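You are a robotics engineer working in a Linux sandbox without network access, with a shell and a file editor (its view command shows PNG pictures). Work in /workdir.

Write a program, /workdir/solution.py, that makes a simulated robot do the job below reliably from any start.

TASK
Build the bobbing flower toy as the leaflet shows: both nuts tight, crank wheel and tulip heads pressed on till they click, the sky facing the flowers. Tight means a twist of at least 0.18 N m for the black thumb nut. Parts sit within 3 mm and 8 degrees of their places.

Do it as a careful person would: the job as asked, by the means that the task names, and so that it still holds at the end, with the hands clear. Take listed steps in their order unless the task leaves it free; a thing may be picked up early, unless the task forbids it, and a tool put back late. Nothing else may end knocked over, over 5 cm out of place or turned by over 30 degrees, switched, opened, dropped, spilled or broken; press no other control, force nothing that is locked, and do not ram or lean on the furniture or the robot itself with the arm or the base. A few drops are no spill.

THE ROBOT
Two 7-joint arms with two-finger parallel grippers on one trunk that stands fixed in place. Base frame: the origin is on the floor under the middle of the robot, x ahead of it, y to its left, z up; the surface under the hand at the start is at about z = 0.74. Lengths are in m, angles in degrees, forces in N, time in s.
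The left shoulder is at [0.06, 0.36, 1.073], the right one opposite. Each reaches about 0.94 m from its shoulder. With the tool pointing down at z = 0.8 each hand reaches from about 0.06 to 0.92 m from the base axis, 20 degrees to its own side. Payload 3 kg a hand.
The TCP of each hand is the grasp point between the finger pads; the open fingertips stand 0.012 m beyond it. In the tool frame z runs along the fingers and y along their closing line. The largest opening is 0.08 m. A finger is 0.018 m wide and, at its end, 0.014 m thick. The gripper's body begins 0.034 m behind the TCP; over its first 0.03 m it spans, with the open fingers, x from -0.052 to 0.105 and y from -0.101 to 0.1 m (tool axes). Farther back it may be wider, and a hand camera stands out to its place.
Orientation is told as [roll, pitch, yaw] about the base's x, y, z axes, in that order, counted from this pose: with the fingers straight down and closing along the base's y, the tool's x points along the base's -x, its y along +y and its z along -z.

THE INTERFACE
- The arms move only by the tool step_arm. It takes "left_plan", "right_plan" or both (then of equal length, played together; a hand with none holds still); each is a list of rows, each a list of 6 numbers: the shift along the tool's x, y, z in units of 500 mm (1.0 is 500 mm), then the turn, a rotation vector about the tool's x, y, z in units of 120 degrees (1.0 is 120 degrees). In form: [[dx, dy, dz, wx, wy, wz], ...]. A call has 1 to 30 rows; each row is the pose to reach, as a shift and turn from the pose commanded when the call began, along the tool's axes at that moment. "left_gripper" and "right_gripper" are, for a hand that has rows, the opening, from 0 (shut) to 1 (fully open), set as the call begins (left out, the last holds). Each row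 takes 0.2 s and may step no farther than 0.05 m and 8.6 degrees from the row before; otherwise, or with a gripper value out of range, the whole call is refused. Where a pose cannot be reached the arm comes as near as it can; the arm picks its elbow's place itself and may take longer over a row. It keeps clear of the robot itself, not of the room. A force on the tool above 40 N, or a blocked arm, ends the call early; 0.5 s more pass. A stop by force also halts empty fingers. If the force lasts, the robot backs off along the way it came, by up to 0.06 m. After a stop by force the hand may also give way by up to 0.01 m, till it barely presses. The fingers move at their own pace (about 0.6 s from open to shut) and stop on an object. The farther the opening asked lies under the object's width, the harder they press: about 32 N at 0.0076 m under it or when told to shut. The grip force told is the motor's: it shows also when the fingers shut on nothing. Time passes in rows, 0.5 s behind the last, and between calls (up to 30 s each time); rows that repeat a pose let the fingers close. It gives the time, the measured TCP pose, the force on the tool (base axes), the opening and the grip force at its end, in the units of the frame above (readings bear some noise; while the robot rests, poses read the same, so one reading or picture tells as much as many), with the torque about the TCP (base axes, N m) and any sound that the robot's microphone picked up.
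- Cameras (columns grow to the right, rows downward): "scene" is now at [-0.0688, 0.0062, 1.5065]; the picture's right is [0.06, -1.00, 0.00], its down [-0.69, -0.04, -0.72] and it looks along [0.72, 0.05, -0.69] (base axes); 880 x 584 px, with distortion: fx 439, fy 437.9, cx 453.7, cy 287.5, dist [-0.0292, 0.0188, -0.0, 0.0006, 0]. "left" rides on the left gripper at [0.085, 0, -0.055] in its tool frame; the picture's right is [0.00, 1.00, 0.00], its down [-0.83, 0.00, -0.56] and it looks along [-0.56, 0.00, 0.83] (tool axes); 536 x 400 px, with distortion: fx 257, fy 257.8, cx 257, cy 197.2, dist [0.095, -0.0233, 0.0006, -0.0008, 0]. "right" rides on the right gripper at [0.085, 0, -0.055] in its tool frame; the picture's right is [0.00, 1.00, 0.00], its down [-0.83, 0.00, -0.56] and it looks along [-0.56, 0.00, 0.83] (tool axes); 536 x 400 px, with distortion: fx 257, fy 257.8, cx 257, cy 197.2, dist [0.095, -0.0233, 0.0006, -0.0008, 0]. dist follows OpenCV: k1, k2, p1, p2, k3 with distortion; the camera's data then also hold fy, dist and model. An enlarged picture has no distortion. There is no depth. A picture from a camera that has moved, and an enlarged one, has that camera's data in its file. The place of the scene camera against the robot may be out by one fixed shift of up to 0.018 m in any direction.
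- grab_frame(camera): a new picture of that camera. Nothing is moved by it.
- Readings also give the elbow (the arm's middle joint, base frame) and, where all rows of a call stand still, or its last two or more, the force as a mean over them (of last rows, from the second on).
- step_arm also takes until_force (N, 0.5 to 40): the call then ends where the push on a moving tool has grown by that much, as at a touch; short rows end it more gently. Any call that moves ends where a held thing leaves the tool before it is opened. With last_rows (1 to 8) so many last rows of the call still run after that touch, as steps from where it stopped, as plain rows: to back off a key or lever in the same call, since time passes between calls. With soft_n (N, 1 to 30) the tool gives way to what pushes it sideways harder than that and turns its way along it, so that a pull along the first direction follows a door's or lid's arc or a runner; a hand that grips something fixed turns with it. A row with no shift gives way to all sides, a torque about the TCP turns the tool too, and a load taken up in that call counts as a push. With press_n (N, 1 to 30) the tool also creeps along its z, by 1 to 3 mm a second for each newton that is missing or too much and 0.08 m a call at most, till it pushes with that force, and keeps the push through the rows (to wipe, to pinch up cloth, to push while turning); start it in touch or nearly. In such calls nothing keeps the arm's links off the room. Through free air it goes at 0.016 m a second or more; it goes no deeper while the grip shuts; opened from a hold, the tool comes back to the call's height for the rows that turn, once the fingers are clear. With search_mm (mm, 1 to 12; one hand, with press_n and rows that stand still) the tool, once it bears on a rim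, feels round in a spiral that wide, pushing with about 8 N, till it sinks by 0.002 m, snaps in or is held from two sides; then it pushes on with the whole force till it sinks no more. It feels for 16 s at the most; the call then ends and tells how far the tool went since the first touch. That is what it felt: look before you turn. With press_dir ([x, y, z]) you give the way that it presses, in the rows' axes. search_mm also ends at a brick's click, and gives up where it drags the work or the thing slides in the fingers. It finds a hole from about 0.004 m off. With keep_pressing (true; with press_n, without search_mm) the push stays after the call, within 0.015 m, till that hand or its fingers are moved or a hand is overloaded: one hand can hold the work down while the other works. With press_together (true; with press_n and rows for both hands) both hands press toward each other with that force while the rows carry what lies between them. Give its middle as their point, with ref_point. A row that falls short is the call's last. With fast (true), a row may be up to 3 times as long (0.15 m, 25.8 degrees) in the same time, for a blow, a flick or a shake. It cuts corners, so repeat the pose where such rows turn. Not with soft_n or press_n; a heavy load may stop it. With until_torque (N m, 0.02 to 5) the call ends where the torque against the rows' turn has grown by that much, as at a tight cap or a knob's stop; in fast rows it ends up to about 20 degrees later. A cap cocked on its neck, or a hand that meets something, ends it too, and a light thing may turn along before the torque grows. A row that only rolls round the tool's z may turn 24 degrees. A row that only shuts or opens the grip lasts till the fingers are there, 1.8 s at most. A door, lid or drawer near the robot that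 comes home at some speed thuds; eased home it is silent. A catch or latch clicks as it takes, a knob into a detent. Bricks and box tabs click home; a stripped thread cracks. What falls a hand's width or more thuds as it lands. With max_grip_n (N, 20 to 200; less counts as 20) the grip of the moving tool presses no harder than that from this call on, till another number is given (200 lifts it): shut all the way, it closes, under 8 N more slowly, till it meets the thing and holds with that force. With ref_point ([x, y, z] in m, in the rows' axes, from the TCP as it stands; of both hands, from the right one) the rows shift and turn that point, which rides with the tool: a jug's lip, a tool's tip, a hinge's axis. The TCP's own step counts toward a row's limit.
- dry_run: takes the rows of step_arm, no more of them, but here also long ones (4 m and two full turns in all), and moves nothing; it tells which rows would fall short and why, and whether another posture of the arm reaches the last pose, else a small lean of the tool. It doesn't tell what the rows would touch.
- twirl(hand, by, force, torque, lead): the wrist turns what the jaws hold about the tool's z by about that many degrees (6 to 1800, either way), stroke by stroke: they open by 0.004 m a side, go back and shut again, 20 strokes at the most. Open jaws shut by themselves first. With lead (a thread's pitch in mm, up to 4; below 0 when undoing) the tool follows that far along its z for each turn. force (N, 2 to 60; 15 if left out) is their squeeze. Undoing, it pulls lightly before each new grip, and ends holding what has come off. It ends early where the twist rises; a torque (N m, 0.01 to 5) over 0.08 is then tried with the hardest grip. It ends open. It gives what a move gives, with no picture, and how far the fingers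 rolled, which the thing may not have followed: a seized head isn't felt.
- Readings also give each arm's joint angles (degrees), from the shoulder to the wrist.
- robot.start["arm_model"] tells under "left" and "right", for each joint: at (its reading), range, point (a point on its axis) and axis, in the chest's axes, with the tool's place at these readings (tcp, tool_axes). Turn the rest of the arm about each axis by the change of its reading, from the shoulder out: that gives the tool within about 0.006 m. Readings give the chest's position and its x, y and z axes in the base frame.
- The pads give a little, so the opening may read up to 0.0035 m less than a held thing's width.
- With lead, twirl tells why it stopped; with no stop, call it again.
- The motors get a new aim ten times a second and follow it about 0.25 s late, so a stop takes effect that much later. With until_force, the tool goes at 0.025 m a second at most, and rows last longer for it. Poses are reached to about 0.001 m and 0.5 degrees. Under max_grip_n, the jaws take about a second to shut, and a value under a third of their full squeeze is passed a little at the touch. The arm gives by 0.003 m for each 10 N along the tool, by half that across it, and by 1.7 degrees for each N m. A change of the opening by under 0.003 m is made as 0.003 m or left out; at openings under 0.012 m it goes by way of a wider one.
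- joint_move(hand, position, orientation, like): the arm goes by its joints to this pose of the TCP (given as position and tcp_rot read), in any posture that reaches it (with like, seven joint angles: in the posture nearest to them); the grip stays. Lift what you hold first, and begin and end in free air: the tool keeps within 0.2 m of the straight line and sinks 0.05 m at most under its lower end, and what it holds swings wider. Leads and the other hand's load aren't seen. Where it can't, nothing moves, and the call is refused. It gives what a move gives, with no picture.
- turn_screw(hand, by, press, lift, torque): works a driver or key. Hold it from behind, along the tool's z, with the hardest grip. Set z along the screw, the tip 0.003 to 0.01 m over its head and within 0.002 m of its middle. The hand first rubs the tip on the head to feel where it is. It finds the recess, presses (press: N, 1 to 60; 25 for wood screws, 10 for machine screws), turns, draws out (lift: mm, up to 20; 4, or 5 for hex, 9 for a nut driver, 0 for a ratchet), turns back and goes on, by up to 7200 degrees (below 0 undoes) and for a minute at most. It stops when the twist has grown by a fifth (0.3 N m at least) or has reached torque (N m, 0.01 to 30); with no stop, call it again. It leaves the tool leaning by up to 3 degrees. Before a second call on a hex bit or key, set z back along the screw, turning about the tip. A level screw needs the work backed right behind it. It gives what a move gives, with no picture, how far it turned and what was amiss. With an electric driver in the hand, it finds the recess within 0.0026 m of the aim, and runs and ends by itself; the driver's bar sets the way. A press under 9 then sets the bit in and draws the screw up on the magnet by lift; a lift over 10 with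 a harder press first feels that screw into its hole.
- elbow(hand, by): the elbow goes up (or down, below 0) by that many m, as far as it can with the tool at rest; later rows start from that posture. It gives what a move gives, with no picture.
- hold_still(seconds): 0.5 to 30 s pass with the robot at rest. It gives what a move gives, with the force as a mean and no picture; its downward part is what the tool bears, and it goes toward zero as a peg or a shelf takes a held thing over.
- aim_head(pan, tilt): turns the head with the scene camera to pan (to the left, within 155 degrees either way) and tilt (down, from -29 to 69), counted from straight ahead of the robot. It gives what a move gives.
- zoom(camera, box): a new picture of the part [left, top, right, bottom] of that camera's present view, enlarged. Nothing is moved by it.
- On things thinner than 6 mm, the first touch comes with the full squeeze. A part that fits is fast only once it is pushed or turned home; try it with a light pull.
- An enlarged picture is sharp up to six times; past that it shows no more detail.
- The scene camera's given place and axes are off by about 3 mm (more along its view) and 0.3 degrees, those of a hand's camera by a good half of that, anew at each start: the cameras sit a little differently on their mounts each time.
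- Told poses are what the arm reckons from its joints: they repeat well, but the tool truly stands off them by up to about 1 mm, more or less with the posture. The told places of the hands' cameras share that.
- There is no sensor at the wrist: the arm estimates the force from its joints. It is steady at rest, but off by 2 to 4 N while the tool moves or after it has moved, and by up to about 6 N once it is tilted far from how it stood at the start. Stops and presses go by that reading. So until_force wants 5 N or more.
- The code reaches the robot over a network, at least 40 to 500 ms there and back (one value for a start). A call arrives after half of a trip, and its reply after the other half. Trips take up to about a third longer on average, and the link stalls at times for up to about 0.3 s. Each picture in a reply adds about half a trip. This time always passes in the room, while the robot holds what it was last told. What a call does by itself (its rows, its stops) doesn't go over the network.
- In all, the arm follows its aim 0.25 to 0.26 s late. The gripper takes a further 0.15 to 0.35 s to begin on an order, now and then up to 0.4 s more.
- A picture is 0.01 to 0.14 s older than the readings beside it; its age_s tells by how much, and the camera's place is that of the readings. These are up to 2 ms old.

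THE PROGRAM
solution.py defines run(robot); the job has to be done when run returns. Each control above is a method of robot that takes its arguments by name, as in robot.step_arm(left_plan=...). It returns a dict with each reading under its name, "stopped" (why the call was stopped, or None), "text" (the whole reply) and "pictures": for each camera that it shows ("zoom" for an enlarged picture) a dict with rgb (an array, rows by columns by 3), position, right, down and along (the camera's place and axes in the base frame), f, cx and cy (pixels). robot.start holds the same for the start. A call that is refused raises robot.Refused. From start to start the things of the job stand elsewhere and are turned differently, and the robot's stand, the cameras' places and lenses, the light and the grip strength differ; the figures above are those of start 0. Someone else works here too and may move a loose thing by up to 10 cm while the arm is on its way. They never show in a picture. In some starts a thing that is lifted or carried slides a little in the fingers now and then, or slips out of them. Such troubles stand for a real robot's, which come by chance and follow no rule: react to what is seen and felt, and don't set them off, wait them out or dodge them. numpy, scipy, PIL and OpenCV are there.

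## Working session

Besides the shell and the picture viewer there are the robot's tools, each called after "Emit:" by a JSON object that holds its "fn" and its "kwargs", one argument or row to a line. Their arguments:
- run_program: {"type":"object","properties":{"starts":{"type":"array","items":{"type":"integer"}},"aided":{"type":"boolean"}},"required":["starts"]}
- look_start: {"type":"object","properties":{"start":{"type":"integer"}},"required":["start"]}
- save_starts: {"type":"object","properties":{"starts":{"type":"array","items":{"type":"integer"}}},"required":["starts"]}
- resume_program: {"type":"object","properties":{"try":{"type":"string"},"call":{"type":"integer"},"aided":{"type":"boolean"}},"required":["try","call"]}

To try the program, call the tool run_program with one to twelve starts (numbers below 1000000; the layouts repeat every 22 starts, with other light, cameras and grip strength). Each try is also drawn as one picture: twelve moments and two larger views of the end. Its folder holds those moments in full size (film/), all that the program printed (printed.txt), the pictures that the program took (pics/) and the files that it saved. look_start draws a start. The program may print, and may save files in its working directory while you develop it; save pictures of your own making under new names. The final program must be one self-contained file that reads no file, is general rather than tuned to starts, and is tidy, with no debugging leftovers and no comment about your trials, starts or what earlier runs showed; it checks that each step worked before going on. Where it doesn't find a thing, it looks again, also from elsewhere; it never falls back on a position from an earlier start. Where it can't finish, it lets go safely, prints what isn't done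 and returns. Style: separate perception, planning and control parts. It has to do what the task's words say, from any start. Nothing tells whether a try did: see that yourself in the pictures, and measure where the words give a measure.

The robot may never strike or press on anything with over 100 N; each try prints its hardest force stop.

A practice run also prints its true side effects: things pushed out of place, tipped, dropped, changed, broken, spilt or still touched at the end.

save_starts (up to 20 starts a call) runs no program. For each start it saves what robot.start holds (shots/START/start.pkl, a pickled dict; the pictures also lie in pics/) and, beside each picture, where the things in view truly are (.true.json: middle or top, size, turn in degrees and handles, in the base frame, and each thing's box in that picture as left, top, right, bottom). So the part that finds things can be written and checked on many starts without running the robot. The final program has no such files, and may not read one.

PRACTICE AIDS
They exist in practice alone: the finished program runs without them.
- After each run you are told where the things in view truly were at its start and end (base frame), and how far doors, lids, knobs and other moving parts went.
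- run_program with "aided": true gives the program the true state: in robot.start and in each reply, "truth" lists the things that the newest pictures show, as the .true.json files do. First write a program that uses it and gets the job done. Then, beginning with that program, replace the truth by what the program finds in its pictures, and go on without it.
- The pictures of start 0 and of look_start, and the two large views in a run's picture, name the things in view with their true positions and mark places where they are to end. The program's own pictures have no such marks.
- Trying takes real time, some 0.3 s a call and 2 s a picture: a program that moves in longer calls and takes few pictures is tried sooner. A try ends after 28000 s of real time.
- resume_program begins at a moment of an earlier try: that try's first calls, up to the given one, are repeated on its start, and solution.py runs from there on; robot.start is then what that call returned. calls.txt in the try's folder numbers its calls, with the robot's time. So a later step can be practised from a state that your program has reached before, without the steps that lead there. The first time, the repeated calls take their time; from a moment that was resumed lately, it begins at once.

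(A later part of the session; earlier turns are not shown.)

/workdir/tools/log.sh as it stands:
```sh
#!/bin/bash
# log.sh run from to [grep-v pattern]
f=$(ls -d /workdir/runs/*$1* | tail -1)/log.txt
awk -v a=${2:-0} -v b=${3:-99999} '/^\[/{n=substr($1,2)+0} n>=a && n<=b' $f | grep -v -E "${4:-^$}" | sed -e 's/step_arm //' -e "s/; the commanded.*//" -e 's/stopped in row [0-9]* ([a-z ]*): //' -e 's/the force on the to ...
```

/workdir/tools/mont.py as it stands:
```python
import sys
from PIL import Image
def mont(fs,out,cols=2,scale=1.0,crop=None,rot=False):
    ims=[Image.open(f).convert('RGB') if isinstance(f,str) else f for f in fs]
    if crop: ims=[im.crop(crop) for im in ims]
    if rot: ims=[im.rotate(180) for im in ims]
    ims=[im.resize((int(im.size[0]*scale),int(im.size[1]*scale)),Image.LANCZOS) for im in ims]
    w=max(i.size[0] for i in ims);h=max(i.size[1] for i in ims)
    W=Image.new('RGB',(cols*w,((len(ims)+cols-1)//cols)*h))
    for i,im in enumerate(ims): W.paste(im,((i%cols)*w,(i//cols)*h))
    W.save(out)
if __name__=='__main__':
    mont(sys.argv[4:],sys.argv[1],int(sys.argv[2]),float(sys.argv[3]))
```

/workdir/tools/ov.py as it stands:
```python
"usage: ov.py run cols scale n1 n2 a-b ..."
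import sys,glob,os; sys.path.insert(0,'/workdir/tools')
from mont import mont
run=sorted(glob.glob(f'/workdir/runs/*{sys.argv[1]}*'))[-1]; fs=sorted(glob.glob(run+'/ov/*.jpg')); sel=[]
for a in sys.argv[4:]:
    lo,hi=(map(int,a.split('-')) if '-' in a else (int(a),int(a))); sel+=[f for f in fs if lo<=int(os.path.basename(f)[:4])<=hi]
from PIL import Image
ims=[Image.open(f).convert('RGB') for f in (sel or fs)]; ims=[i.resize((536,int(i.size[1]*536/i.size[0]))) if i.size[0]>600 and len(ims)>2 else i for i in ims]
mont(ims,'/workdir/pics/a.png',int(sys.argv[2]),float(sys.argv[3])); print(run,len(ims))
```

View /workdir/pics/a.png

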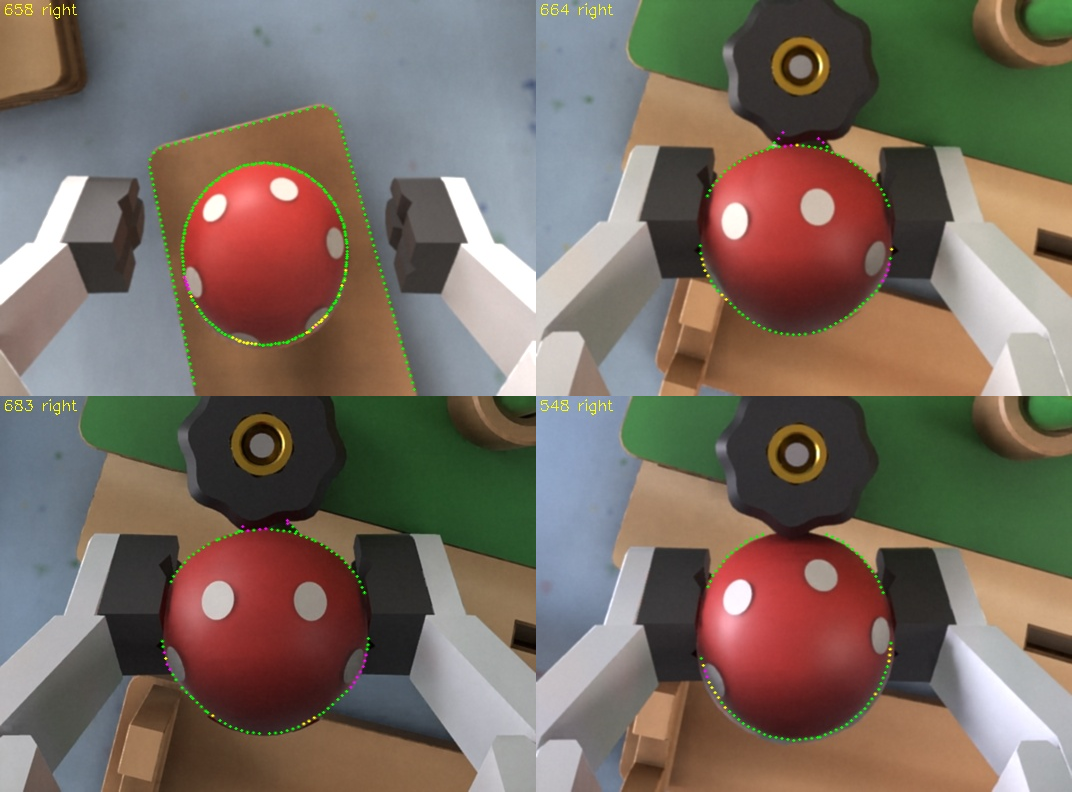

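```bash
cd /workdir; W=210 tools/log.sh 042_start201 336 380 'stem s0.[7-9][^|]*$|\] (carry|take|eyes_on|measure|survey|recover)|fit \[(359|358|360)\]' | head -70
```

```text
[336] left 4 {} [ 400.8 550.2 1000.7] yaw -25 lean 0>-172 F [1.1 0.3 0.4] o 77.7 
[336] === checkpoint i10 call 336
[336] install leaf pair
[336] misfit leaf pair out -136.0 beside 238.8 askew 1.5
[336] plan leaf pair
[336] -> plan 
 pick right [ 625.3 -248.7 754. ] yaw 117 lean 0>57 open 40 back [-0. -0. 55.] cost 0.0 in-part [ 0. 0. 14.]
 place right [723.4 -28.6 896.5] yaw 116 lean 1>-140 open 40 back [ 1. 1. 55.] cost 0.6 in-part [ 0. 0. 14.] 3.7s
[337] right 20 {right_gripper: 0.497} [ 629.9 -233.8 999.8] yaw 111 lean 1>-7 F [0.1 0.4 0.2] o 39.4 (J, [38, 11, -26, 117, 6, 52, -103]) 
[338] right 12 {} [ 624.2 -248.7 808.8] yaw 117 lean 0>144 F [0.9 0.2 0.6] o 39.4 
[339] fit [339] leaf pair s1.00 n129 d[-2.1 0.4 0.3 0.1 0. -0.5] {}
[340] right 1 {} [ 623.4 -248.6 798.2] yaw 117 lean 0>144 F [0.1 0.3 1.2] o 39.4 
[341] right 7 {until_force: 8} [ 623.3 -248.2 754.4] yaw 117 lean 0>144 F [1.6 0. 0.4] o 39.4 
[342] fit [342] leaf pair s0.83 n92 d[ 0.2 -0.3 0.3 0. -0. -0.1] {}
[343] right 1 {right_gripper: 0.0} [ 623.2 -248.2 754.5] yaw 117 lean 0>27 F [ 1.9 -0.2 0.7] o 17.2 
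[344] right 3 {} [ 623.1 -248.3 769.8] yaw 117 lean 0>27 F [ 2.1 -0.6 -0.1] o 17.2 
[345] right 22 {} [725.4 -28.2 972. ] yaw 116 lean 1>-137 F [ 1.3 -0.6 -0.7] o 17.2 (J, [39, 44, -18, 70, 13, 69, -96]) 
[346] fit [346] leaf pair s0.74 n82 d[-0.6 -0.4 0.9 -0.1 4.2 1. ] {}
[346] fit [346] leaf pair s0.81 n86 d[-2.7 -0.2 2.8 0.1 2.2 0.2] {}
[347] right 6 {until_force: 8} [724. -28.6 940.1] yaw 118 lean 4>125 F [0.4 0.5 0.1] o 17.2 
[348] left 18 {left_gripper: 1.0} [ 494.9 87.5 1024. ] yaw -16 lean 16>-15 F [0. 0.7 0.6] o 77.7 (J, [1, -10, 32, 141, 1, 32, 16]) 
[349] left 8 {} [505.8 30.2 995.6] yaw -15 lean 18>-15 F [-0.9 0.5 2. ] o 77.7 
[349] -> eyes_on [right, left] 4.6s
[351] fit [350, 351] leaf pair s0.68 n163 d[-0.6 0.4 0.4 0.7 -3.5 -1.2] {left: [-2.3, 2.3, -0.5]}
[351] fit [350, 351] leaf pair s0.72 n166 d[-2.7 0.3 2.5 0.7 -3.7 -1.1] {left: [-2.7, 4.1, -2.6]}
[351] fit [350, 351] leaf pair s0.21 n179 d[ 0.8 0.2 -1. 0. -1.1 -1.5] {left: [0.1, -0.9, 1.2]}
[351] fit [350, 351] leaf pair s0.28 n260 d[-1. -0.1 -0.4 -0.1 2.2 -0.2] {left: [0.1, -0.4, -0.4]}
[351] fit [350, 351] leaf pair s0.24 n209 d[-1.6 0.2 -2.3 0.7 5.1 -0.9] {}
[351] fit [350, 351] leaf pair s0.71 n168 d[-2.8 0.5 2.6 1. 1.2 -1.4] {left: [-2.8, 4.1, -2.6]}
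[351] fit [350, 351] leaf pair s0.26 n183 d[ 0.9 -0.3 1.2 -0.7 7.8 -0.6] {left: [-1.5, -3.5, -2.4]}
[351] fit [350, 351] leaf pair s0.42 n154 d[ -1.6 0.2 0.2 0.3 -19.1 -1.4] {left: [-0.5, 2.4, 5.7]}
[351] fit [350, 351] leaf pair s0.20 n213 d[ 2.1 -0.6 1.1 0. 3.4 0.2] {left: [-0.1, -1.6, 0.1]}
[351] fit [350, 351] leaf pair s0.38 n165 d[ 0.1 0.2 -1.3 -0.1 10. -1.8] {left: [0.2, -1.0, 1.1]}
[351] fit [350, 351] leaf pair s0.71 n168 d[-2.8 0.5 2.6 1. 1.2 -1.4] {left: [-2.8, 4.1, -2.6]}
[351] fit [350, 351] leaf pair s0.69 n168 d[ -2.6 0.4 2.4 0.8 -18.6 -1.3] {left: [-2.8, 4.1, -2.4]}
[351] fit [350, 351] leaf pair s0.18 n129 d[-3. -0. -1.8 -0.2 -6.4 -0.1] {left: [1.0, 1.4, 2.8]}
[351] fit [350, 351] short stem s1.00 n189 d[-1. 0.4 0.9 -1.9 -0.1 0. ] {left: [-0.2, -0.4, -0.2]}
[351] fit [350, 351] short stem s1.00 n188 d[-1.2 0.4 -3.7 -1.4 -0.2 0. ] {left: [0.3, -0.3, 0.9]}
[351] fit [350, 351] leaf pair s0.67 n164 d[-0.5 0.2 0.4 0.6 -0.1 -0.4] | short stem s1.00 n189 d[-0.3 0.8 -0.1 0.1 0.4 0. ] {left: [-0.5, 0.4, -0.4]}
[352] right 5 {until_force: 8} [726.4 -29.4 934.5] yaw 116 lean 4>-180 F [1.5 0.3 0. ] o 17.2 
[354] fit [353, 354] leaf pair s0.62 n170 d[-0.7 -0.1 0.7 -0.4 0.6 0.4] {left: [-2.3, -0.4, -2.0]}
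[354] fit [353, 354] leaf pair s0.67 n174 d[-2.1 -0.3 2. -1. -0.7 0.3] {left: [-1.6, 0.8, -3.5]}
[354] fit [353, 354] leaf pair s0.23 n222 d[ 0.6 -0.1 -0. -0.1 -1.4 0.6] {left: [0.3, 1.1, -0.3]}
[354] fit [353, 354] leaf pair s0.18 n199 d[ 0.4 0.2 -0.6 0.5 0.6 -0.1] {left: [-0.4, -0.9, 1.1]}
[354] fit [353, 354] leaf pair s0.21 n216 d[-3.4 -0.3 -1.3 0.2 5.1 1.2] {left: [-0.3, -0.6, -0.8]}
[354] fit [353, 354] leaf pair s0.73 n171 d[-1.5 -0. 3.5 0.1 -0.1 0.3] {left: [-3.6, 3.9, -2.5]}
[354] fit [353, 354] leaf pair s0.23 n174 d[ 5.2 -0. 1.1 -0.3 4.9 0.3] {left: [-0.2, 1.0, -1.2]}
[354] fit [353, 354] leaf pair s0.39 n164 d[ -2.5 0.3 -1. 0.1 -20.8 -0.9] {left: [-0.6, 3.0, 7.5]}
[354] fit [353, 354] leaf pair s0.15 n205 d[ 1.1 -0.5 1.9 0.4 0.4 0.6] {left: [0.6, -0.3, 0.3]}
[354] fit [353, 354] leaf pair s0.26 n149 d[ 1. -0.1 -0.3 -0.3 1.7 0.2] {left: [-0.1, -1.5, 0.5]}
[354] fit [353, 354] leaf pair s0.66 n173 d[-2. -0.4 1.9 -1. 4.3 0.5] {left: [-1.5, 0.7, -3.4]}
[354] fit [353, 354] leaf pair s0.73 n171 d[ -1.7 -0.1 1.7 -0.1 -15.1 0.2] {left: [-3.2, 3.9, -2.8]}
[354] fit [353, 354] leaf pair s0.13 n151 d[ 1.4 0.2 0.9 -0.1 -15.3 -0.6] {left: [-0.1, -0.3, -1.2]}
[354] fit [353, 354] short stem s1.00 n202 d[ 0.4 0.9 -0.3 -1.8 -0.1 0. ] {left: [0.4, 0.6, 0.0]}
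[354] fit [353, 354] short stem s1.00 n201 d[ 0.2 0.7 -4.9 -1.6 -0.1 0. ] {left: [0.8, 0.8, 1.2]}
[354] fit [353, 354] leaf pair s0.63 n172 d[-0.4 -0.1 0.3 -0.3 -0.2 0.3] | short stem s1.00 n203 d[ 0.6 -0.7 -2. 0.1 0.4 0. ] {left: [-0.0, 0.4, -0.3]}
[355] right 4 {until_force: 8} [727.6 -32.3 933.4] yaw 117 lean 3>169 F [ 1.5 -0.8 1.1] o 17.2 
[355] insert right leaf pair
[356] right 30 {until_force: 7} [728.2 -32.7 929.2] yaw 117 lean 3>169 F [ 0.1 -0.1 1.9] o 17.2 STOP touch
[356] !! insert the leaf pair doesnt go in
[356] !! install the leaf pair doesnt go in
[356] PRINT Trouble: the leaf pair doesnt go in.
[357] right 14 {until_force: 15} [729. -32.5 971.2] yaw 117 lean 3>169 F [ 0.7 0. -1.2] o 17.2 
[358] left 18 {left_gripper: 1.0} [ 411.9 492.1 1024.9] yaw -24 lean 2>-10 F [-0.1 -0.7 0.2] o 77.7 (J, [-13, -28, -8, 155, -4, 52, -42]) 
[359] left 7 {} [ 400.5 550.1 1000.1] yaw -25 lean 0>-115 F [-1.3 0.1 0.2] o 77.7 
[360] right 19 {} [ 462.4 -451.2 1001.2] yaw 42 lean 1>169 F [ 0.4 0.2 -0.4] o 17.2 (J, [26, -22, -39, 148, -17, 52, -42]) 
[361] right 9 {} [ 400.5 -550.1 1000.1] yaw 25 lean 0>-20 F [ 0.8 -0.1 -0.5] o 17.2 
[362] joint_move right 0 {position: [0.4, -0.55, 1.0], orientation: [0.0, 0.0, 25.0], like: [-22, -25, -8, 152, -4, 53, -51]} [ 400.3 -550.1 1000.3] yaw 25 lean 0>-155 F [0. 0.2 0.8] o 17.2 (J, [-18, -22, -11, 
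[363] fit [363] grp s0.87 n122 d[ 2.5 0.6 -0.2 0.1 -0.1 0.4] {}
[363] fit [363] leaflet s0.86 n63 d[-0.2 -0. 0.2 0. 0. -0. ] {}
```

```bash
cd /workdir; python tools/ov.py 042_start201 3 1 342 346 350 351 353 354; cat src/30_vision.py | sed -n 1,346p | grep -n "def fit" ; grep -n "def leaf_shape" -A16 src/20_shapes.py
```

```text
/workdir/runs/042_start201 6
209:def fit(guesses, views, others=(), reach=0.004):
174:def leaf_shape():
175-    edge = [(7, 5.6), (11, 6.9), (15, 7), (19, 5.6), (22, 3.3)]
176-    blade = [(x, -y) for x, y in edge] + [(24.2, 0)] + edge[::-1]
177-    hub = lathe([(4.3, 0), (8.9, 0), (8.9, 14.3), (8.2, 15), (4.3, 15), (4.3, 0)], [LIME] * 4 + [PLAIN])
178-    return Shape(hub, prism(blade, 0, 3.5, LIME), prism(blade, 0, 3.5, LIME, HALF_TURN))
179-
180-
181-def tulip_shape(paint):
182-    return Shape(lobed([(0, 0, 0), (9.5, 0, 0), (15.6, 0.1, 6), (17.1, 0.2, 12), (16.8, 0.4, 22), (14.1, 1.5, 30),
183-                        (11.9, 1.5, 30), (9, 0, 18), (0, 0, 18)], [paint] * 6 + [PLAIN] * 2, 5))
184-
185-
186-def toadstool_shape():
187-    return Shape(lathe([(0, 0), (3, 0), (4, 1), (4, 14), (7.05, 14), (7.05, 31), (0, 31)], WHITE, n=16),
188-                 lathe([(0, 31), (15.6, 31), (17, 33.5), (16, 39), (12.7, 43), (9.8, 46), (4, 47.6), (0, 48)], RED))
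189-
190-
```

View /workdir/pics/a.png

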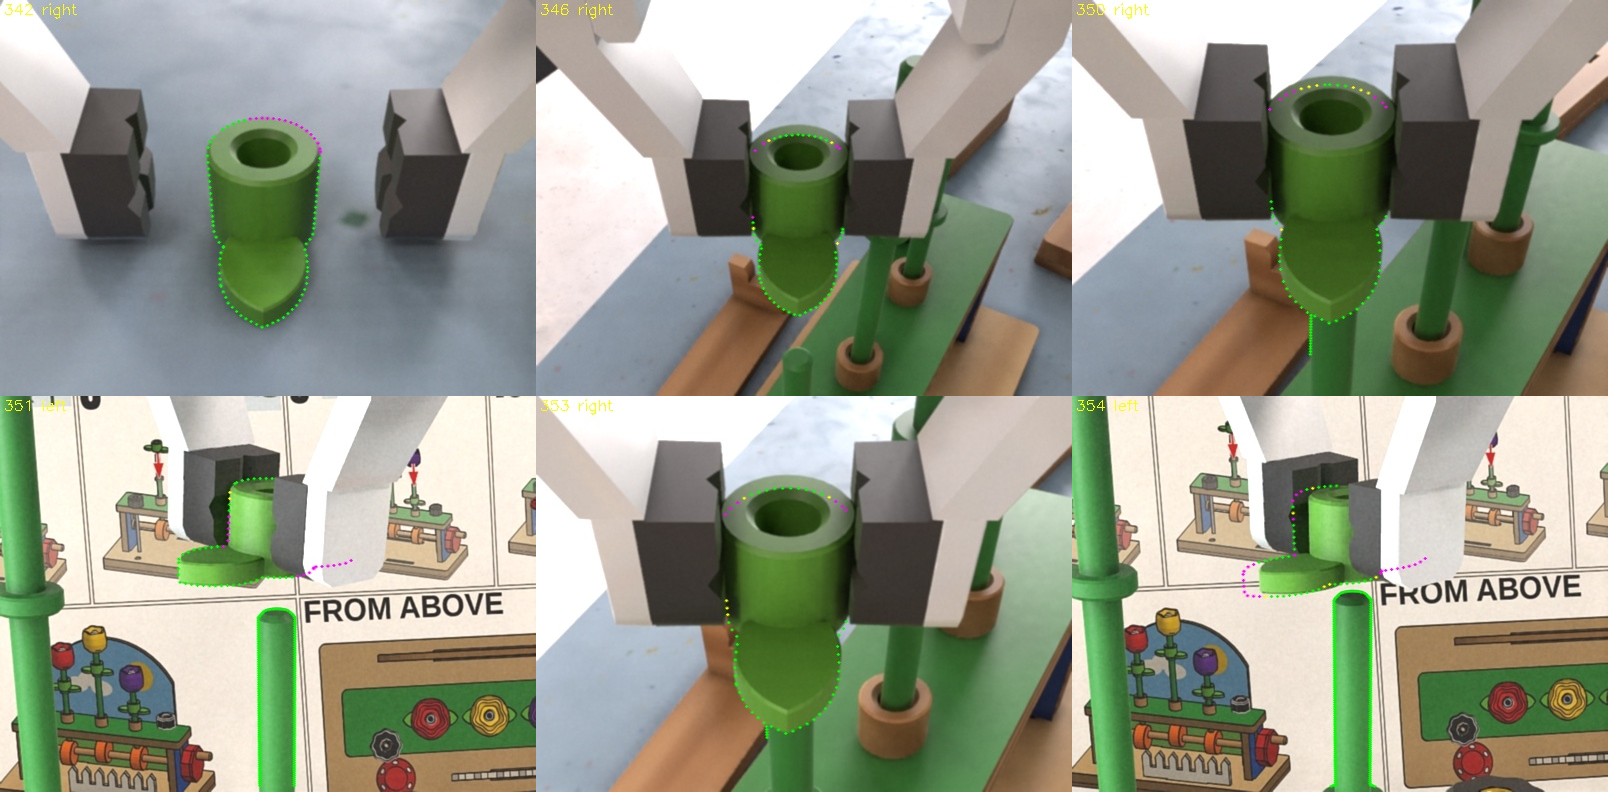

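```bash
cd /workdir; cat src/30_vision.py
```

```text
# ======================================================================================================
# Perception
# ======================================================================================================

class Palette:
    """Tells for each colour how likely it is to be each of the paints, after balancing on the table's colour."""

    BALANCED_CLOTH = np.array([82.0, 100.0, 116.0])
    # paint: (log red over green, log blue over green, log brightness over the table's), and their spreads
    SAMPLES = [
        (CLOTH, (-0.17, 0.125, -0.2), (0.05, 0.05, 0.55)),
        (WOOD, (0.22, -0.32, -0.35), (0.08, 0.075, 0.42)),
        (DARK, (-0.03, 0.03, -1.15), (0.08, 0.08, 0.36)),
        (DARK, (0.24, -0.33, -1.75), (0.13, 0.15, 0.4)),
        (GREEN, (-0.64, -0.6, -0.6), (0.11, 0.11, 0.45)),
        (LIME, (-0.51, -0.83, -0.45), (0.07, 0.15, 0.45)),
        (LIME, (-0.37, -0.72, -0.35), (0.06, 0.1, 0.45)),
        (BLUE, (-0.36, 0.57, -0.75), (0.2, 0.13, 0.5)),
        (ORANGE, (0.63, -0.89, -0.35), (0.1, 0.24, 0.45)),
        (RED, (0.95, -0.04, -0.6), (0.2, 0.1, 0.55)),
        (YELLOW, (0.13, -1.25, -0.1), (0.07, 0.33, 0.4)),
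        (PURPLE, (0.4, 0.75, -0.5), (0.12, 0.13, 0.45)),
        (WHITE, (-0.01, -0.01, 0.05), (0.055, 0.055, 0.42)),
        (AZURE, (-0.36, 0.22, 0.1), (0.06, 0.05, 0.4)),
    ]

    def __init__(self, samples):
        """The samples are colours from around the table top, which is the commonest tint among them."""
        tints = self.features(samples)[:, :2]
        alike = np.linalg.norm(tints[:, None] - tints[None], axis=2) < 0.05
        cloth = self.cloth = np.median(samples[alike[alike.sum(axis=1).argmax()]], axis=0)
        levels = np.arange(64) * 4 + 1.5
        colours = np.stack(np.meshgrid(levels, levels, levels, indexing="ij"), axis=-1).reshape(-1, 3)
        features = self.features(colours * (self.BALANCED_CLOTH / cloth))
        odds = np.zeros((PLAIN + 1, len(colours)), np.float32)
        for paint, mean, spread in self.SAMPLES:
            far = (((features - mean) / spread) ** 2).sum(axis=1)
            odds[paint] += (1 + far / 10) ** -6.5 / np.prod(spread)
        self.table = odds / (odds.sum(axis=0) + 0.02)

    @staticmethod
    def features(rgb):
        r, g, b = np.log(rgb.T + 6.0)
        return np.column_stack([r - g, b - g, np.log(rgb.mean(axis=1) + 6.0) - np.log(106.0)])

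    def chance(self, paint, rgb):
        level = np.clip(rgb, 0, 255).astype(np.int32) >> 2
        return self.table[paint, (level[..., 0] << 12) + (level[..., 1] << 6) + level[..., 2]]


class Camera:
    """A pinhole camera; its axes are the picture's right, its down and the way it looks."""

    def __init__(self, origin, axes, focal, middle, size):
        self.origin, self.axes, self.focal = np.array(origin, float), np.array(axes, float), float(focal)
        self.middle, self.size = np.array(middle, float), np.array(size)

    def project(self, points):
        local = (points - self.origin) @ self.axes.T
        depth = np.maximum(local[..., 2], 1e-3)
        return local[..., :2] * (self.focal / depth[..., None]) + self.middle, depth

    def shows(self, pixels, margin=3):
        return np.all((pixels > margin) & (pixels < self.size - 1 - margin), axis=-1)

    def rays(self, pixels):
        """Directions through the pixels, scaled to unit depth."""
        flat = (np.asarray(pixels, float) - self.middle) / self.focal
        return flat @ self.axes[:2] + self.axes[2]

    def box_around(self, points):
        """The part of the picture to enlarge so that it shows these points."""
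        pixels = np.clip(self.project(np.asarray(points))[0], 0, self.size)
        low, high = pixels.min(axis=0), pixels.max(axis=0)
        half = self.size / 2 * np.clip(((high - low + 8) / self.size).max(), 1 / 6, 0.99)
        middle = np.clip((low + high) / 2, half, self.size - half)
        return [int(round(edge)) for edge in (*(middle - half), *(middle + half))]


class View(Camera):
    """An enlarged picture, with how far its camera may be off (slack) and the hands as they stood in it."""

    def __init__(self, picture, name, camera, slack, hands, palette):
        self.rgb = cv2.GaussianBlur(np.asarray(picture["rgb"], np.float32), (0, 0), 0.7)
        super().__init__(camera.origin, camera.axes, picture["f"], (picture["cx"], picture["cy"]), self.rgb.shape[1::-1])
        self.name, self.slack, self.hands, self.palette = name, slack, hands, palette
        self._chances = {}

    def colours(self, pixels):
        return cv2.remap(self.rgb, pixels.astype(np.float32), None, cv2.INTER_LINEAR, borderMode=cv2.BORDER_REPLICATE)

    def chances(self, paint):
        if paint not in self._chances:
            self._chances[paint] = self.palette.chance(paint, self.rgb)
        return self._chances[paint]


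def cast(view, placed, pixels):
    """Depth, paint and owner of what each pixel would show of the placed shapes; -1 where it shows none."""
    depth, paint, owner = np.full(len(pixels), np.inf), np.full(len(pixels), -1), np.full(len(pixels), -1)
    rays = view.rays(pixels)
    for index, (shape, T) in enumerate(placed):
        eye, local = apply(inverse(T), view.origin), rays @ T[:3, :3]
        toward = shape.middle - eye
        along = unit(local) @ toward
        near = np.flatnonzero((toward @ toward - along ** 2 < shape.radius ** 2) & (along > -shape.radius))
        faces = np.flatnonzero(((shape.centre - eye) * shape.normal).sum(axis=1) < -1e-9)
        if not len(near) or not len(faces):
            continue
        spokes = shape.quads[faces] - eye
        planes = np.cross(spokes, np.roll(spokes, -1, axis=1))
        inside = np.ones((len(near), len(faces)), bool)
        for k in range(4):
            inside &= local[near] @ planes[:, k].T <= 1e-15
        ray, face = np.nonzero(inside)
        ray, face = near[ray], faces[face]
        slope = np.minimum((local[ray] * shape.normal[face]).sum(axis=1), -1e-9)
        far = ((shape.centre[face] - eye) * shape.normal[face]).sum(axis=1) / slope
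        far = far + shape.inlay[face] * 0.0015 / slope
        order = np.argsort(-far)
        order = order[far[order] < depth[ray[order]]]
        depth[ray[order]], paint[ray[order]], owner[ray[order]] = far[order], shape.paint[face[order]], index
    return depth, paint, owner


class Outline:
    """Points on the visible paint borders of a shape, with their normals in the picture pointing away from it."""

    def __init__(self, view, shape, T, others=(), count=160):
        eye = apply(inverse(T), view.origin)
        front = np.append(((shape.centre - eye) * shape.normal).sum(axis=1) < 0, False)[shape.sides]
        paints = np.append(shape.paint, -1)[shape.sides]
        ends, depth = view.project(apply(T, shape.edges))
        border = (front[:, 0] != front[:, 1]) | (front[:, 0] & (paints[:, 0] != paints[:, 1]))
        length = np.linalg.norm(ends[:, 1] - ends[:, 0], axis=1) * (border & (depth.min(axis=1) > 0.01))
        total = np.cumsum(np.minimum(length, 3000))
        marks = np.arange(0.5, total[-1], 2.0)
        edge = np.searchsorted(total, marks)
        part = 1 - (total[edge] - marks) / np.minimum(length[edge], 3000)
        points = shape.edges[edge, 0] + (shape.edges[edge, 1] - shape.edges[edge, 0]) * part[:, None]
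        pixels, depth = view.project(apply(T, points))
        chosen = np.flatnonzero(view.shows(pixels, 5))
        chosen = chosen[::1 + len(chosen) // (2 * count)]
        edge, part, points, pixels, depth = (a[chosen] for a in (edge, part, points, pixels, depth))
        normal = unit(ends[edge, 1] - ends[edge, 0]) @ [[0, 1], [-1, 0]]
        probes = np.vstack([pixels - 0.4 * normal, pixels + 0.4 * normal])
        far, paint, owner = (a.reshape(2, -1) for a in cast(view, [(shape, T), *others], probes))
        inner = np.argmin(np.where(owner == 0, far, np.inf), axis=0)
        each = np.arange(len(edge))
        own, other = paint[inner, each], paint[1 - inner, each]
        good = (owner[inner, each] == 0) & (own != other) & (own != PLAIN) & (far.min(axis=0) > depth - 0.004)
        good &= np.where(owner[1 - inner, each] == 0, other != PLAIN, far[1 - inner, each] > depth - 0.001)
        self.edge, self.part, self.points = edge[good], part[good], points[good]
        self.pixels, self.depth = pixels[good], depth[good]
        self.normal = (normal * (1 - 2 * inner)[:, None])[good]
        self.own, self.other = own[good], np.where(other == PLAIN, -1, other)[good]

    def match(self, view, reach):
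        """How far along its normal each point's border lies in the picture, and how plain the evidence is."""
        if not len(self.points):
            return np.zeros(0), np.zeros(0)
        grain = np.median(self.depth) / view.focal
        stride = max(1.0, 0.0002 / grain)
        deep, span = int(np.clip(0.0013 / grain / stride, 3, 6)), int(np.clip(reach / grain / stride, 2, 60))
        offsets = np.arange(-span, span + 1)
        probes = stride * np.arange(-span - deep, span + deep + 1)
        rgb = view.colours(self.pixels[:, None] + probes[None, :, None] * self.normal[:, None])

        def beside(values, k):
            return values[:, deep + k:deep + k + len(offsets)]

        def fading(paint, way):
            """How much less of a paint lies that way; glossy things show their paint only some way in."""
            chance = view.palette.chance(paint[:, None], rgb)
            far, near, beyond = ((beside(chance, way * k) + beside(chance, way * (k + 1))) / 2 for k in (-deep, -3, 2))
            return np.maximum(near, 0.7 * far) - beyond

        leaving = fading(self.own, 1)
        evidence = np.clip(np.where(self.other[:, None] < 0, leaving, 0.6 * leaving + 0.4 * fading(self.other, -1)), 0, 1)
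        root = np.sqrt(rgb + 4)
        before, here, after = (np.linalg.norm(beside(root, k + 1) - beside(root, k - 1), axis=2) for k in (-1, 0, 1))
        peak = (here >= before) & (here >= after)
        score = peak * evidence * np.sqrt(here) * np.exp(-(offsets / (span + 1.0)) ** 2)
        best = (np.arange(len(score)), score.argmax(axis=1))
        fine = (after[best] - before[best]) / np.maximum(2 * (2 * here[best] - before[best] - after[best]), 1e-6)
        strength = peak[best] * np.clip(evidence[best] * 2, 0, 1) * np.clip(here[best] / 0.4, 0, 1)
        return stride * (offsets[best[1]] + np.clip(fine, -0.5, 0.5)), strength


class Guess:
    """A shape's pose as far as it is known: it may be off by these spreads (mm, degrees) in the given frame."""

    def __init__(self, shape, pose, frame, spread):
        self.shape, self.first, self.frame = shape, pose, frame
        self.spread = np.maximum(spread, 1e-3) * np.array([MM] * 3 + [np.pi / 180] * 3)
        self.change = np.zeros(6)
        self.support, self.points, self.camera_shifts = 0, 0, {}

    @property
    def pose(self):
        return self.frame @ twist(self.change) @ inverse(self.frame) @ self.first


OUTLINE_BIAS = 0.0002   # by about so much an outline as a whole may look wider or narrower than it is


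def fit(guesses, views, others=(), reach=0.004):
    """Moves the guesses till their outlines lie on the borders in the views; each camera may shift by its slack.

    Each guess gets the cameras' shifts and its support: the share of its outline that was found, as a geometric mean
    over the views."""
    cameras = sorted({view.name for view in views})
    slots = {camera: 6 * len(guesses) + 3 * k for k, camera in enumerate(cameras)}
    slack = {view.name: view.slack for view in views}
    spread = np.concatenate([guess.spread for guess in guesses] + [[slack[camera]] * 3 for camera in cameras])
    state = np.concatenate([guess.change for guess in guesses] + [np.zeros(3 * len(cameras))])
    origins = [view.origin for view in views]

    def take(state):
        for k, guess in enumerate(guesses):
            guess.change = state[6 * k:6 * k + 6]
        for view, origin in zip(views, origins):
            view.origin = origin + state[slots[view.name]:][:3]

    def sight(reach):
        found = []
        for (k, guess), view in itertools.product(enumerate(guesses), views):
            rest = [(g.shape, g.pose) for g in guesses if g is not guess] + list(others) + view.hands
            outline = Outline(view, guess.shape, guess.pose, rest)
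            offset, strength = outline.match(view, reach)
            if len(offset):
                found.append((k, view, outline, outline.pixels + offset[:, None] * outline.normal, strength))
        return found

    def misfit(k, view, outline, targets):
        """Distances (m) of the outline's points from their borders, their noise, and their derivatives."""
        guess = guesses[k]
        points = apply(guess.pose, outline.points)
        pixels, depth = view.project(points)
        across = outline.normal @ view.axes[:2]
        across -= np.outer(((pixels - view.middle) * outline.normal).sum(axis=1) / view.focal, view.axes[2])
        levers = points - apply(guess.frame, guess.change[:3])
        rates = np.zeros((len(points), len(state)))
        rates[:, 6 * k:6 * k + 3] = across @ guess.frame[:3, :3]
        rates[:, 6 * k + 3:6 * k + 6] = np.cross(levers, across) @ guess.frame[:3, :3]
        rates[:, slots[view.name]:slots[view.name] + 3] = -across
        errors = ((pixels - targets) * outline.normal).sum(axis=1) * depth / view.focal
        return errors, np.hypot(0.5 * depth / view.focal, 0.00015), rates

    ladder = [reach]
    while ladder[-1] > 0.0012:
        ladder.append(ladder[-1] * 0.6)
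    for rung in [reach] + ladder + [0.0008]:
        found = sight(rung)
        for narrowing in (0.6, 0.35, 0.2, 0.2):
            normal, pull = np.diag(spread ** -2.0), -state / spread ** 2
            for k, view, outline, targets, strength in found:
                errors, noise, rates = misfit(k, view, outline, targets)
                width = np.maximum(rung * narrowing, 1.5 * noise)
                weights = strength / (1 + (errors / width) ** 2) ** 2 / np.maximum(noise, width / 3) ** 2
                weights *= min(1.0, 50 / len(errors))
                common = weights / (weights.sum() + OUTLINE_BIAS ** -2)
                normal += rates.T @ ((rates - common @ rates) * weights[:, None])
                pull -= rates.T @ ((errors - common @ errors) * weights)
            state = state + np.linalg.solve(normal, pull)
            take(state)
    tally = np.zeros((len(guesses), 3))
    for k, view, outline, targets, strength in found:
        errors, noise, _ = misfit(k, view, outline, targets)
        say, share = min(len(errors), 40), ((np.abs(errors) < 3 * noise) & (strength > 0.4)).mean()
        tally[k] += say * np.log(max(share, 0.08)), say, len(errors)
    for guess, (logs, say, count) in zip(guesses, tally):
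        guess.support, guess.points = np.exp(logs / max(say, 1)) * min(say / 20, 1), int(count)
        guess.camera_shifts = {camera: state[slot:slot + 3] for camera, slot in slots.items()}
    for view, origin in zip(views, origins):
        view.origin = origin


def paint_map(view, paint, known, blur):
    """How much of a paint shows around each pixel, that of the known things aside."""
    free = np.ones(view.rgb.shape[:2], np.uint8)
    for other, T in known:
        pixels, depth = view.project(apply(T, other.quads[other.paint == paint]))
        for quad in pixels[depth.min(axis=1) > 0.01].round().astype(np.int32):
            cv2.fillConvexPoly(free, quad, 0)
    return cv2.GaussianBlur(view.chances(paint) * cv2.erode(free, None), (0, 0), max(blur, 0.6))


def patches(views, paint, points, known, size):
    """The middles of patches of a paint, about that large, that two of the views show at the same of these points."""
    votes = []
    for view in views:
        pixels, depth = view.project(points)
        column, row = np.clip(pixels, 0, view.size - 1).astype(int).T
        votes.append(paint_map(view, paint, known, 0.003 * view.focal / np.median(depth))[row, column] * view.shows(pixels))
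    votes = np.sort(votes, axis=0)
    votes = np.sqrt(votes[-1] * votes[-2]) + 0.5 * votes[:-2].sum(axis=0)
    while votes.max() > 0.2:
        near = np.linalg.norm(points - points[votes.argmax()], axis=1) < size
        yield np.average(points, axis=0, weights=votes * near * (votes > 0.5 * votes.max()))
        votes[near] = 0


def scan(view, shape, poses, offsets, blur, known=(), keep=4):
    """The likeliest distinct placements among the poses shifted by the offsets; known things are blanked out."""
    spread = blur * view.focal / np.median(view.project(apply(poses[0], shape.middle) + offsets)[1])
    maps = np.zeros((PLAIN + 1, *view.rgb.shape[:2]), np.float32)
    for paint in np.unique(shape.paint):
        maps[paint] = paint_map(view, paint, known, 0.5 * spread)
    outlines = [(T, Outline(view, shape, T, count=70)) for T in poses]
    outlines = [(T, outline) for T, outline in outlines if len(outline.points) >= 12]
    if outlines and len(offsets) > 1000:
        chief = np.bincount(np.concatenate([outline.own for _, outline in outlines])).argmax()
        middle = np.vstack([apply(T, outline.points[outline.own == chief]) for T, outline in outlines]).mean(axis=0)
        side = 1 + int(shape.radius / blur * spread)
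        pixels = view.project(middle + offsets)[0]
        column, row = np.clip(pixels, 0, view.size - 1).astype(int).T
        presence = cv2.blur(maps[chief], (side, side))[row, column] * view.shows(pixels, -side / 2)
        offsets = offsets[presence >= 0.25 * presence.max()]

    def scores(outline, T, offsets, which):
        pixels = view.project(apply(T, outline.points[which]) + offsets[:, None])[0]
        total = 0
        for side in (1, -1):
            probe = pixels - side * max(spread, 1.5) * outline.normal[which]
            column, row = np.moveaxis(np.clip(probe + 0.5, 0, view.size - 1).astype(int), -1, 0)
            total = total + side * maps[outline.own[which], row, column] * view.shows(pixels)
        return total.mean(axis=1)

    found = []
    for T, outline in outlines:
        rough = scores(outline, T, offsets, slice(None, None, 1 + len(outline.points) // 16))
        likely = offsets[np.argsort(-rough)[:400]]
        fine = scores(outline, T, likely, slice(None))
        found += [(fine[k], shift(likely[k]) @ T) for k in np.argsort(-fine)[:40]]
    best = []
    for score, T in sorted(found, key=lambda item: -item[0]):
        corners = apply(T, shape.corners)
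        if all(np.linalg.norm(corners[:, None] - apply(B, shape.corners), axis=2).min(axis=1).max()
               > max(4 * blur, 0.5 * shape.radius * (shape.radius < 0.04)) for _, B in best):
            best.append((score, T))
            if len(best) == keep:
                break
    return best
```

```bash
cd /workdir; cat tools/replay.py; ls runs/042_start201/pics | head -5; ls runs/042_start201/pics | wc -l; du -sh runs/042_start201; df -h /workdir | tail -1; grep -n "def finger_shape" -A14 src/20_shapes.py
```

```text
"offline replay of recorded perception steps"
import sys,glob,json,os
os.makedirs('/tmp/off',exist_ok=True); os.chdir('/tmp/off')
exec(open('/workdir/dev/flower.py').read()+open('/workdir/dev/dbg.py').read())
D.record=False; VERB=[True]
def LOG(*a):
    if VERB[0]: print(*a)
def rundir(run): return sorted(glob.glob(f'/workdir/runs/*{run}*'))[-1]
def records(run):
    out=[]
    with open(rundir(run)+'/rec.pkl','rb') as fh:
        while True:
            try: out.append(pickle.load(fh))
            except EOFError: return out
class Fake:
    start=None
    class Refused(Exception): pass
    def __init__(s,run,pic): s.files=sorted(glob.glob(rundir(run)+'/pics/*_zoom.png'),key=lambda f:int(os.path.basename(f).split('_')[0])); s.k=pic+int(os.environ.get('OFF',0))
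    def zoom(s,camera,box):
        f=s.files[s.k]; s.k+=1; d=json.load(open(f[:-3]+'json')); d['rgb']=cv2.imread(f)[...,::-1].copy()
        return dict(pictures=dict(zoom=d),text='')
def setup(run,r):
    b=restore(Fake(run,r['pic']),r['state'])
    def dec(k,x):
        if k=='seat': s=Seat.__new__(Seat); vars(s).update(x); s.host=b.world.things[x['host']]; return s
        return b.world.things[x] if k=='thing' else b.arms[x] if k=='arm' else x
    return b,[dec(*x) for x in r['args']]
def replay(run,r):
    b,a=setup(run,r)
    try: res=getattr(b,r['name'])(*a); err=None
    except Mishap as e: err=str(e)
    flush(); D.fits=[]
    return b,a,err
def show(ns,cols=3,scale=.8):
    sys.path.insert(0,'/workdir/tools'); from mont import mont; from PIL import Image
    mont([Image.open(f'/tmp/off/ov/{n:04d}.jpg').convert('RGB') for n in ns if os.path.exists(f'/tmp/off/ov/{n:04d}.jpg')],'/workdir/pics/a.png',cols,scale)
if __name__=='__main__':
    run=sys.argv[1]; R=records(run); lo,hi=int(sys.argv[2]),int(sys.argv[3]); os.system('rm -f /tmp/off/ov/*')
    for r in R:
        if lo<=r['n']<=hi: print('##',r['n'],r['name']); print('   =>',replay(run,r)[2])
    show(range(lo,hi+6),*(map(eval,sys.argv[4:6])))
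000_left.json
000_left.png
000_right.json
000_right.png
000_scene.json
418
88M	runs/042_start201
/dev/vda        252G  3.4G   78G   5% /
220:def finger_shape():
221-    """One finger as its own camera sees it, with its pad's face at y = 0."""
222-    def block(upper, lower, paint):
223-        rings = [ring([(x - 0.45, near), (x - 0.45, far), (-x - 0.45, far), (-x - 0.45, near)], z)
224-                 for z, near, far, x in (upper, lower)]
225-        return Loft([rings[0] * 0 + rings[0].mean(axis=0), *rings, rings[1] * 0 + rings[1].mean(axis=0)], paint)
226-
227-    return Shape(block((-5.25, -0.3, 3, 9.15), (9.6, -0.3, 3, 9), PLAIN),
228-                 block((-5.25, 3, 9.43, 9.15), (9.6, 3, 9.45, 9), DARK),
229-                 block((-5.25, 9.43, 14.44, 9.15), (9.6, 9.45, 14.3, 9), WHITE),
230-                 block((-26, 16, 26, 10.5), (-5.25, 8.4, 15.4, 9.45), PLAIN))
231-
232-
233-# The hand behind its fingers, as boxes in the tool frame: x from, to, y from, to, z from, to.
234-HAND_BOXES = MM * np.array([(-20, 20, -101, 101, -64, -34), (-24, 24, -104, 104, -112, -64),
```

```bash
cd /workdir; for s in 201 202 203; do echo "== $s"; W=190 tools/log.sh 042_start$s 0 9999 | grep -B7 -E "PRINT Trouble: the (yellow|left hand|wall|crank|fingers|leaf pair (has|doesnt sit))" | grep -v "!!" | awk '/PRINT/{print; print "--"; next} {print}' | cut -c1-190 | tail -n 75 ; done | grep -v "^--" | head -120
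```

```text
== 201
[228] right 6 {until_force: 8} [ 715.7 -139.9 804.9] yaw 87 lean 30>87 F [ 0.3 0.9 -1. ] o 47.8 
[228] eyes_on right
[229] left 21 {left_gripper: 1.0} [ 520.5 94.1 1123.6] yaw -18 lean 13>-14 F [-1.8 0.3 -0.2] o 79.8 (J, [-13, -15, 41, 127, 9, 52, 6]) 
[230] left 19 {} [ 557.6 -49.2 1121.8] yaw -15 lean 17>-15 F [0.1 1.9 0.2] o 79.8 (J, [-7, 11, 51, 107, -20, 52, 37]) 
[230] TEXT left hand out of reach, approached as far as the arm can: row 6 (row 6: the arm would meet the other arm; short by 0.028 m and 1.0 degrees)
[230] PRINT Trouble: the left hand fell short of its goal.
[569] fit [568, 569] yellow tulip s0.27 n172 d[ 0.1 0.1 -0.2 -0.6 5.3 0.1] {left: [0.4, -0.2, 0.4]}
[569] fit [568, 569] yellow tulip s0.38 n198 d[ 0.9 -0.2 -1.3 -1.1 -12.9 0.1] {left: [1.3, -0.6, 2.6]}
[569] fit [568, 569] yellow tulip s0.17 n239 d[ 0.4 -1. -0.6 0.4 -1.2 -0.3] {left: [-0.5, 0.3, -0.6]}
[569] fit [568, 569] grp s0.96 n251 d[-0.3 1.7 6.9 -1.9 -0.5 0. ] {left: [0.4, 0.5, -0.1]}
[569] fit [568, 569] grp s0.95 n250 d[ 0. 1.2 1.1 -2. -0.5 -0. ] {left: [0.2, 0.6, 0.2]}
[569] fit [568, 569] yellow tulip s0.80 n137 d[-0.2 -0. 0.2 0.3 0.5 -1. ] | grp s0.93 n251 d[-0. -0. 0.2 -0.2 0.1 -0. ] {left: [0.3, 0.6, 0.2]}
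[569] PRINT Trouble: the yellow tulip has slid in the fingers.
== 202
[70] check wall
[72] fit [71, 72] grp s0.74 n267 d[-0.2 -0.3 0.2 -0.1 -0.1 0.1] {left: [1.2, -0.4, 0.3], right: [-1.1, 0.5, -1.2]}
[72] fit [71, 72] wall s0.83 n211 d[ 0.4 0.5 0.2 -0.3 -0. 0.6] {left: [-0.2, 0.2, 0.2], right: [-0.1, -0.5, -0.2]}
[72] fit [71, 72] wall s0.85 n202 d[ 0.7 -0.2 -4. -0.1 -0. 0.1] {left: [-0.2, -0.2, -0.8], right: [-0.2, 0.3, 1.8]}
[72] misfit wall out 2.9 beside 0.7 askew 0.1
[72] PRINT Trouble: the wall doesnt sit right.
[240] take crank wheel
[241] left 23 {left_gripper: 1.0} [ 449.4 353.5 1000.7] yaw -58 lean 0>32 F [0.2 0.4 0.1] o 79.8 (J, [-15, -23, 16, 153, 8, 49, -63]) 
[242] left 12 {} [ 400.5 549.8 1000.3] yaw -25 lean 0>110 F [ 0.3 -0.3 1.4] o 79.8 
[243] right 29 {right_gripper: 0.875} [ 544.6 -115. 815. ] yaw 45 lean 30>45 F [2.3 1.4 1.7] o 69.9 (J, [46, 26, -13, 128, 109, 11, -115]) 
[244] fit [244] crank wheel s0.08 n228 d[ 3.6 6.8 0.2 0. -0. -6. ] {}
[244] PRINT Trouble: the crank wheel isnt where it was.
[360] right 6 {until_force: 8} [732.9 -19.4 940.4] yaw 109 lean 4>101 F [1.1 0.4 1.3] o 16.9 
[360] eyes_on right
[361] left 23 {left_gripper: 1.0} [ 495.7 123.7 1210.9] yaw -17 lean 15>-15 F [0. 0.9 2.1] o 77.7 (J, [-28, -32, 46, 123, 24, 67, -7]) 
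[362] left 15 {} [ 515.3 38.5 1169.4] yaw -15 lean 18>-15 F [-0.9 -0.4 3.8] o 77.7 (J, [-34, -26, 63, 120, 22, 55, 4]) 
[362] TEXT left hand out of reach, approached as far as the arm can: row 6 (row 6: the arm would meet the other arm; short by 0.012 m and 0.0 degrees)
[362] PRINT Trouble: the left hand fell short of its goal.
[385] fit [384, 385] medium stem s0.97 n192 d[-0.1 -0. -0.9 1. -0. -0. ] {left: [0.5, -0.1, 0.5], right: [-0.4, -0.0, -0.0]}
[385] fit [384, 385] medium stem s0.93 n203 d[-0.1 -0.3 -4.2 1.1 -0. -0. ] {left: [1.2, -0.1, 2.4], right: [-0.9, -0.0, -0.0]}
[385] fit [384, 385] leaf pair s0.91 n221 d[-0. -0. 1.5 -0.8 -1.1 -1. ] {left: [0.4, -0.1, 0.4], right: [-0.4, 0.1, -0.8]}
[385] fit [384, 385] leaf pair s0.92 n227 d[ 0. 0. -4.4 -1. -1.1 -1.1] {left: [0.7, -0.4, 1.0], right: [-0.7, 0.3, 0.1]}
[385] misfit leaf pair out 2.6 beside 0.1 askew 1.9
[385] PRINT Trouble: the leaf pair doesnt sit right.
[464] fit [463, 464] grp s0.95 n230 d[-0.4 0.2 -0.9 -0.8 0.2 -0. ] {left: [-0.5, 0.1, 0.3], right: [0.2, -0.4, 0.2]}
[464] fit [463, 464] grp s0.92 n232 d[-0.2 0.2 -5.1 -0.7 0.2 0. ] {left: [-0.0, -0.1, 1.8], right: [-0.2, -0.1, 1.1]}
[464] fit [463, 464] leaf pair s0.96 n196 d[-0.1 -0.1 1. -0.4 0.2 0.5] {left: [-0.2, -0.0, 0.3], right: [0.2, 0.1, -0.5]}
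[464] fit [463, 464] leaf pair s0.98 n195 d[-0.3 -0.1 -4.4 -0.2 -0.2 0.3] {left: [0.2, -0.1, 1.7], right: [-0.1, 0.2, -0.6]}
[464] misfit leaf pair out 2.5 beside 0.2 askew 0.4
[464] PRINT Trouble: the leaf pair doesnt sit right.
[486] left 5 {until_force: 8} [746.4 28.4 988.1] yaw -24 lean 14>-21 F [-0.2 0.7 2.7] o 16.9 
[486] measure left leaf pair
[488] fit [487, 488] leaf pair s0.89 n177 d[ 0.3 -0. -0.3 -0.2 0.1 -0.2] {right: [-1.3, -1.2, -1.4]}
[488] fit [487, 488] long stem s0.93 n258 d[ 1.5 -1.4 5.3 -0.3 0.4 -0. ] {right: [-0.0, -0.5, -1.4]}
[488] fit [487, 488] long stem s0.93 n259 d[ 1.4 -1.6 0.3 -0.2 0.4 0. ] {right: [-0.3, -0.2, -0.9]}
[488] fit [487, 488] leaf pair s0.90 n176 d[ 0.2 -0. -0.2 -0.2 -0. -0. ] | long stem s0.96 n257 d[-0.1 0. 0.6 -0.1 0.1 0. ] {right: [-0.4, -0.2, 0.2]}
[488] PRINT Trouble: the leaf pair has slid in the fingers.
[619] fit [619] grp s0.95 n113 d[ 1.5 -2.6 4. -2.7 -0.2 0. ] {}
[620] left 1 {} [ 738.8 25.6 1017.5] yaw 19 lean 12>26 F [-0.1 -0.1 4. ] o 56.0 
[621] left 7 {until_force: 8} [747.2 30.1 973.7] yaw 19 lean 12>26 F [ 0.3 -0.8 2.9] o 56.0 
[622] fit [622] grp s0.58 n138 d[-0.1 2. 3.5 -5. -1.6 0. ] {}
[622] fit [622] grp s0.62 n136 d[-0.6 2.5 -1.7 -2.5 -0.1 -0. ] {}
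[622] PRINT Trouble: the fingers didnt get round the long stem.
== 203
[443] measure right yellow tulip
[445] fit [444, 445] yellow tulip s0.29 n151 d[-0. 0. -0.2 -0. -0.2 0.2] {left: [0.3, 0.8, -2.9]}
[445] fit [444, 445] yellow tulip s0.76 n179 d[ 3.2 0.3 -2.4 -0.6 -8.8 -0. ] {left: [0.5, 0.9, -0.9]}
[445] fit [444, 445] grp s0.80 n204 d[-0.5 0. 2. -2.5 0.4 0. ] {left: [-0.3, 0.1, -0.3]}
[445] fit [444, 445] grp s0.93 n234 d[-0.7 0.8 1.5 -2.4 0.3 0. ] {left: [0.4, 0.6, 0.1]}
[445] fit [444, 445] yellow tulip s0.78 n180 d[-0.2 -0.1 0.3 0.2 -1.1 -1.3] | grp s0.92 n232 d[-0.1 0. 0. 0.1 -0.1 0. ] {left: [0.3, 0.6, 0.1]}
[445] PRINT Trouble: the yellow tulip has slid in the fingers.
[460] fit [459, 460] yellow tulip s0.64 n141 d[ 1. 0.3 -0.9 0.3 1.7 -0.9] {left: [2.0, 0.6, -2.5]}
[460] fit [459, 460] yellow tulip s0.28 n248 d[-2.5 0. 1.7 1.1 -9.8 -0.5] {left: [-2.9, 0.7, -1.0]}
[460] fit [459, 460] yellow tulip s0.27 n208 d[-2.8 0.2 -2.9 -0.3 9.5 0.5] {left: [0.4, -0.3, 2.1]}
[460] fit [459, 460] grp s0.75 n207 d[-0.6 1.2 1.3 -2.6 0.3 0. ] {left: [-0.5, -0.1, 0.1]}
[460] fit [459, 460] grp s0.92 n228 d[-0.5 1. 1.2 -2.5 0.3 0. ] {left: [-0.8, 0.3, 0.9]}
[460] fit [459, 460] yellow tulip s0.67 n162 d[ 0.6 -0.2 -0.1 0.1 -3.2 0.9] | grp s0.91 n224 d[ 0.6 0.3 -0.4 0.1 -0. -0. ] {left: [-0.2, 0.4, 0.4]}
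[460] PRINT Trouble: the yellow tulip has slid in the fingers.
```

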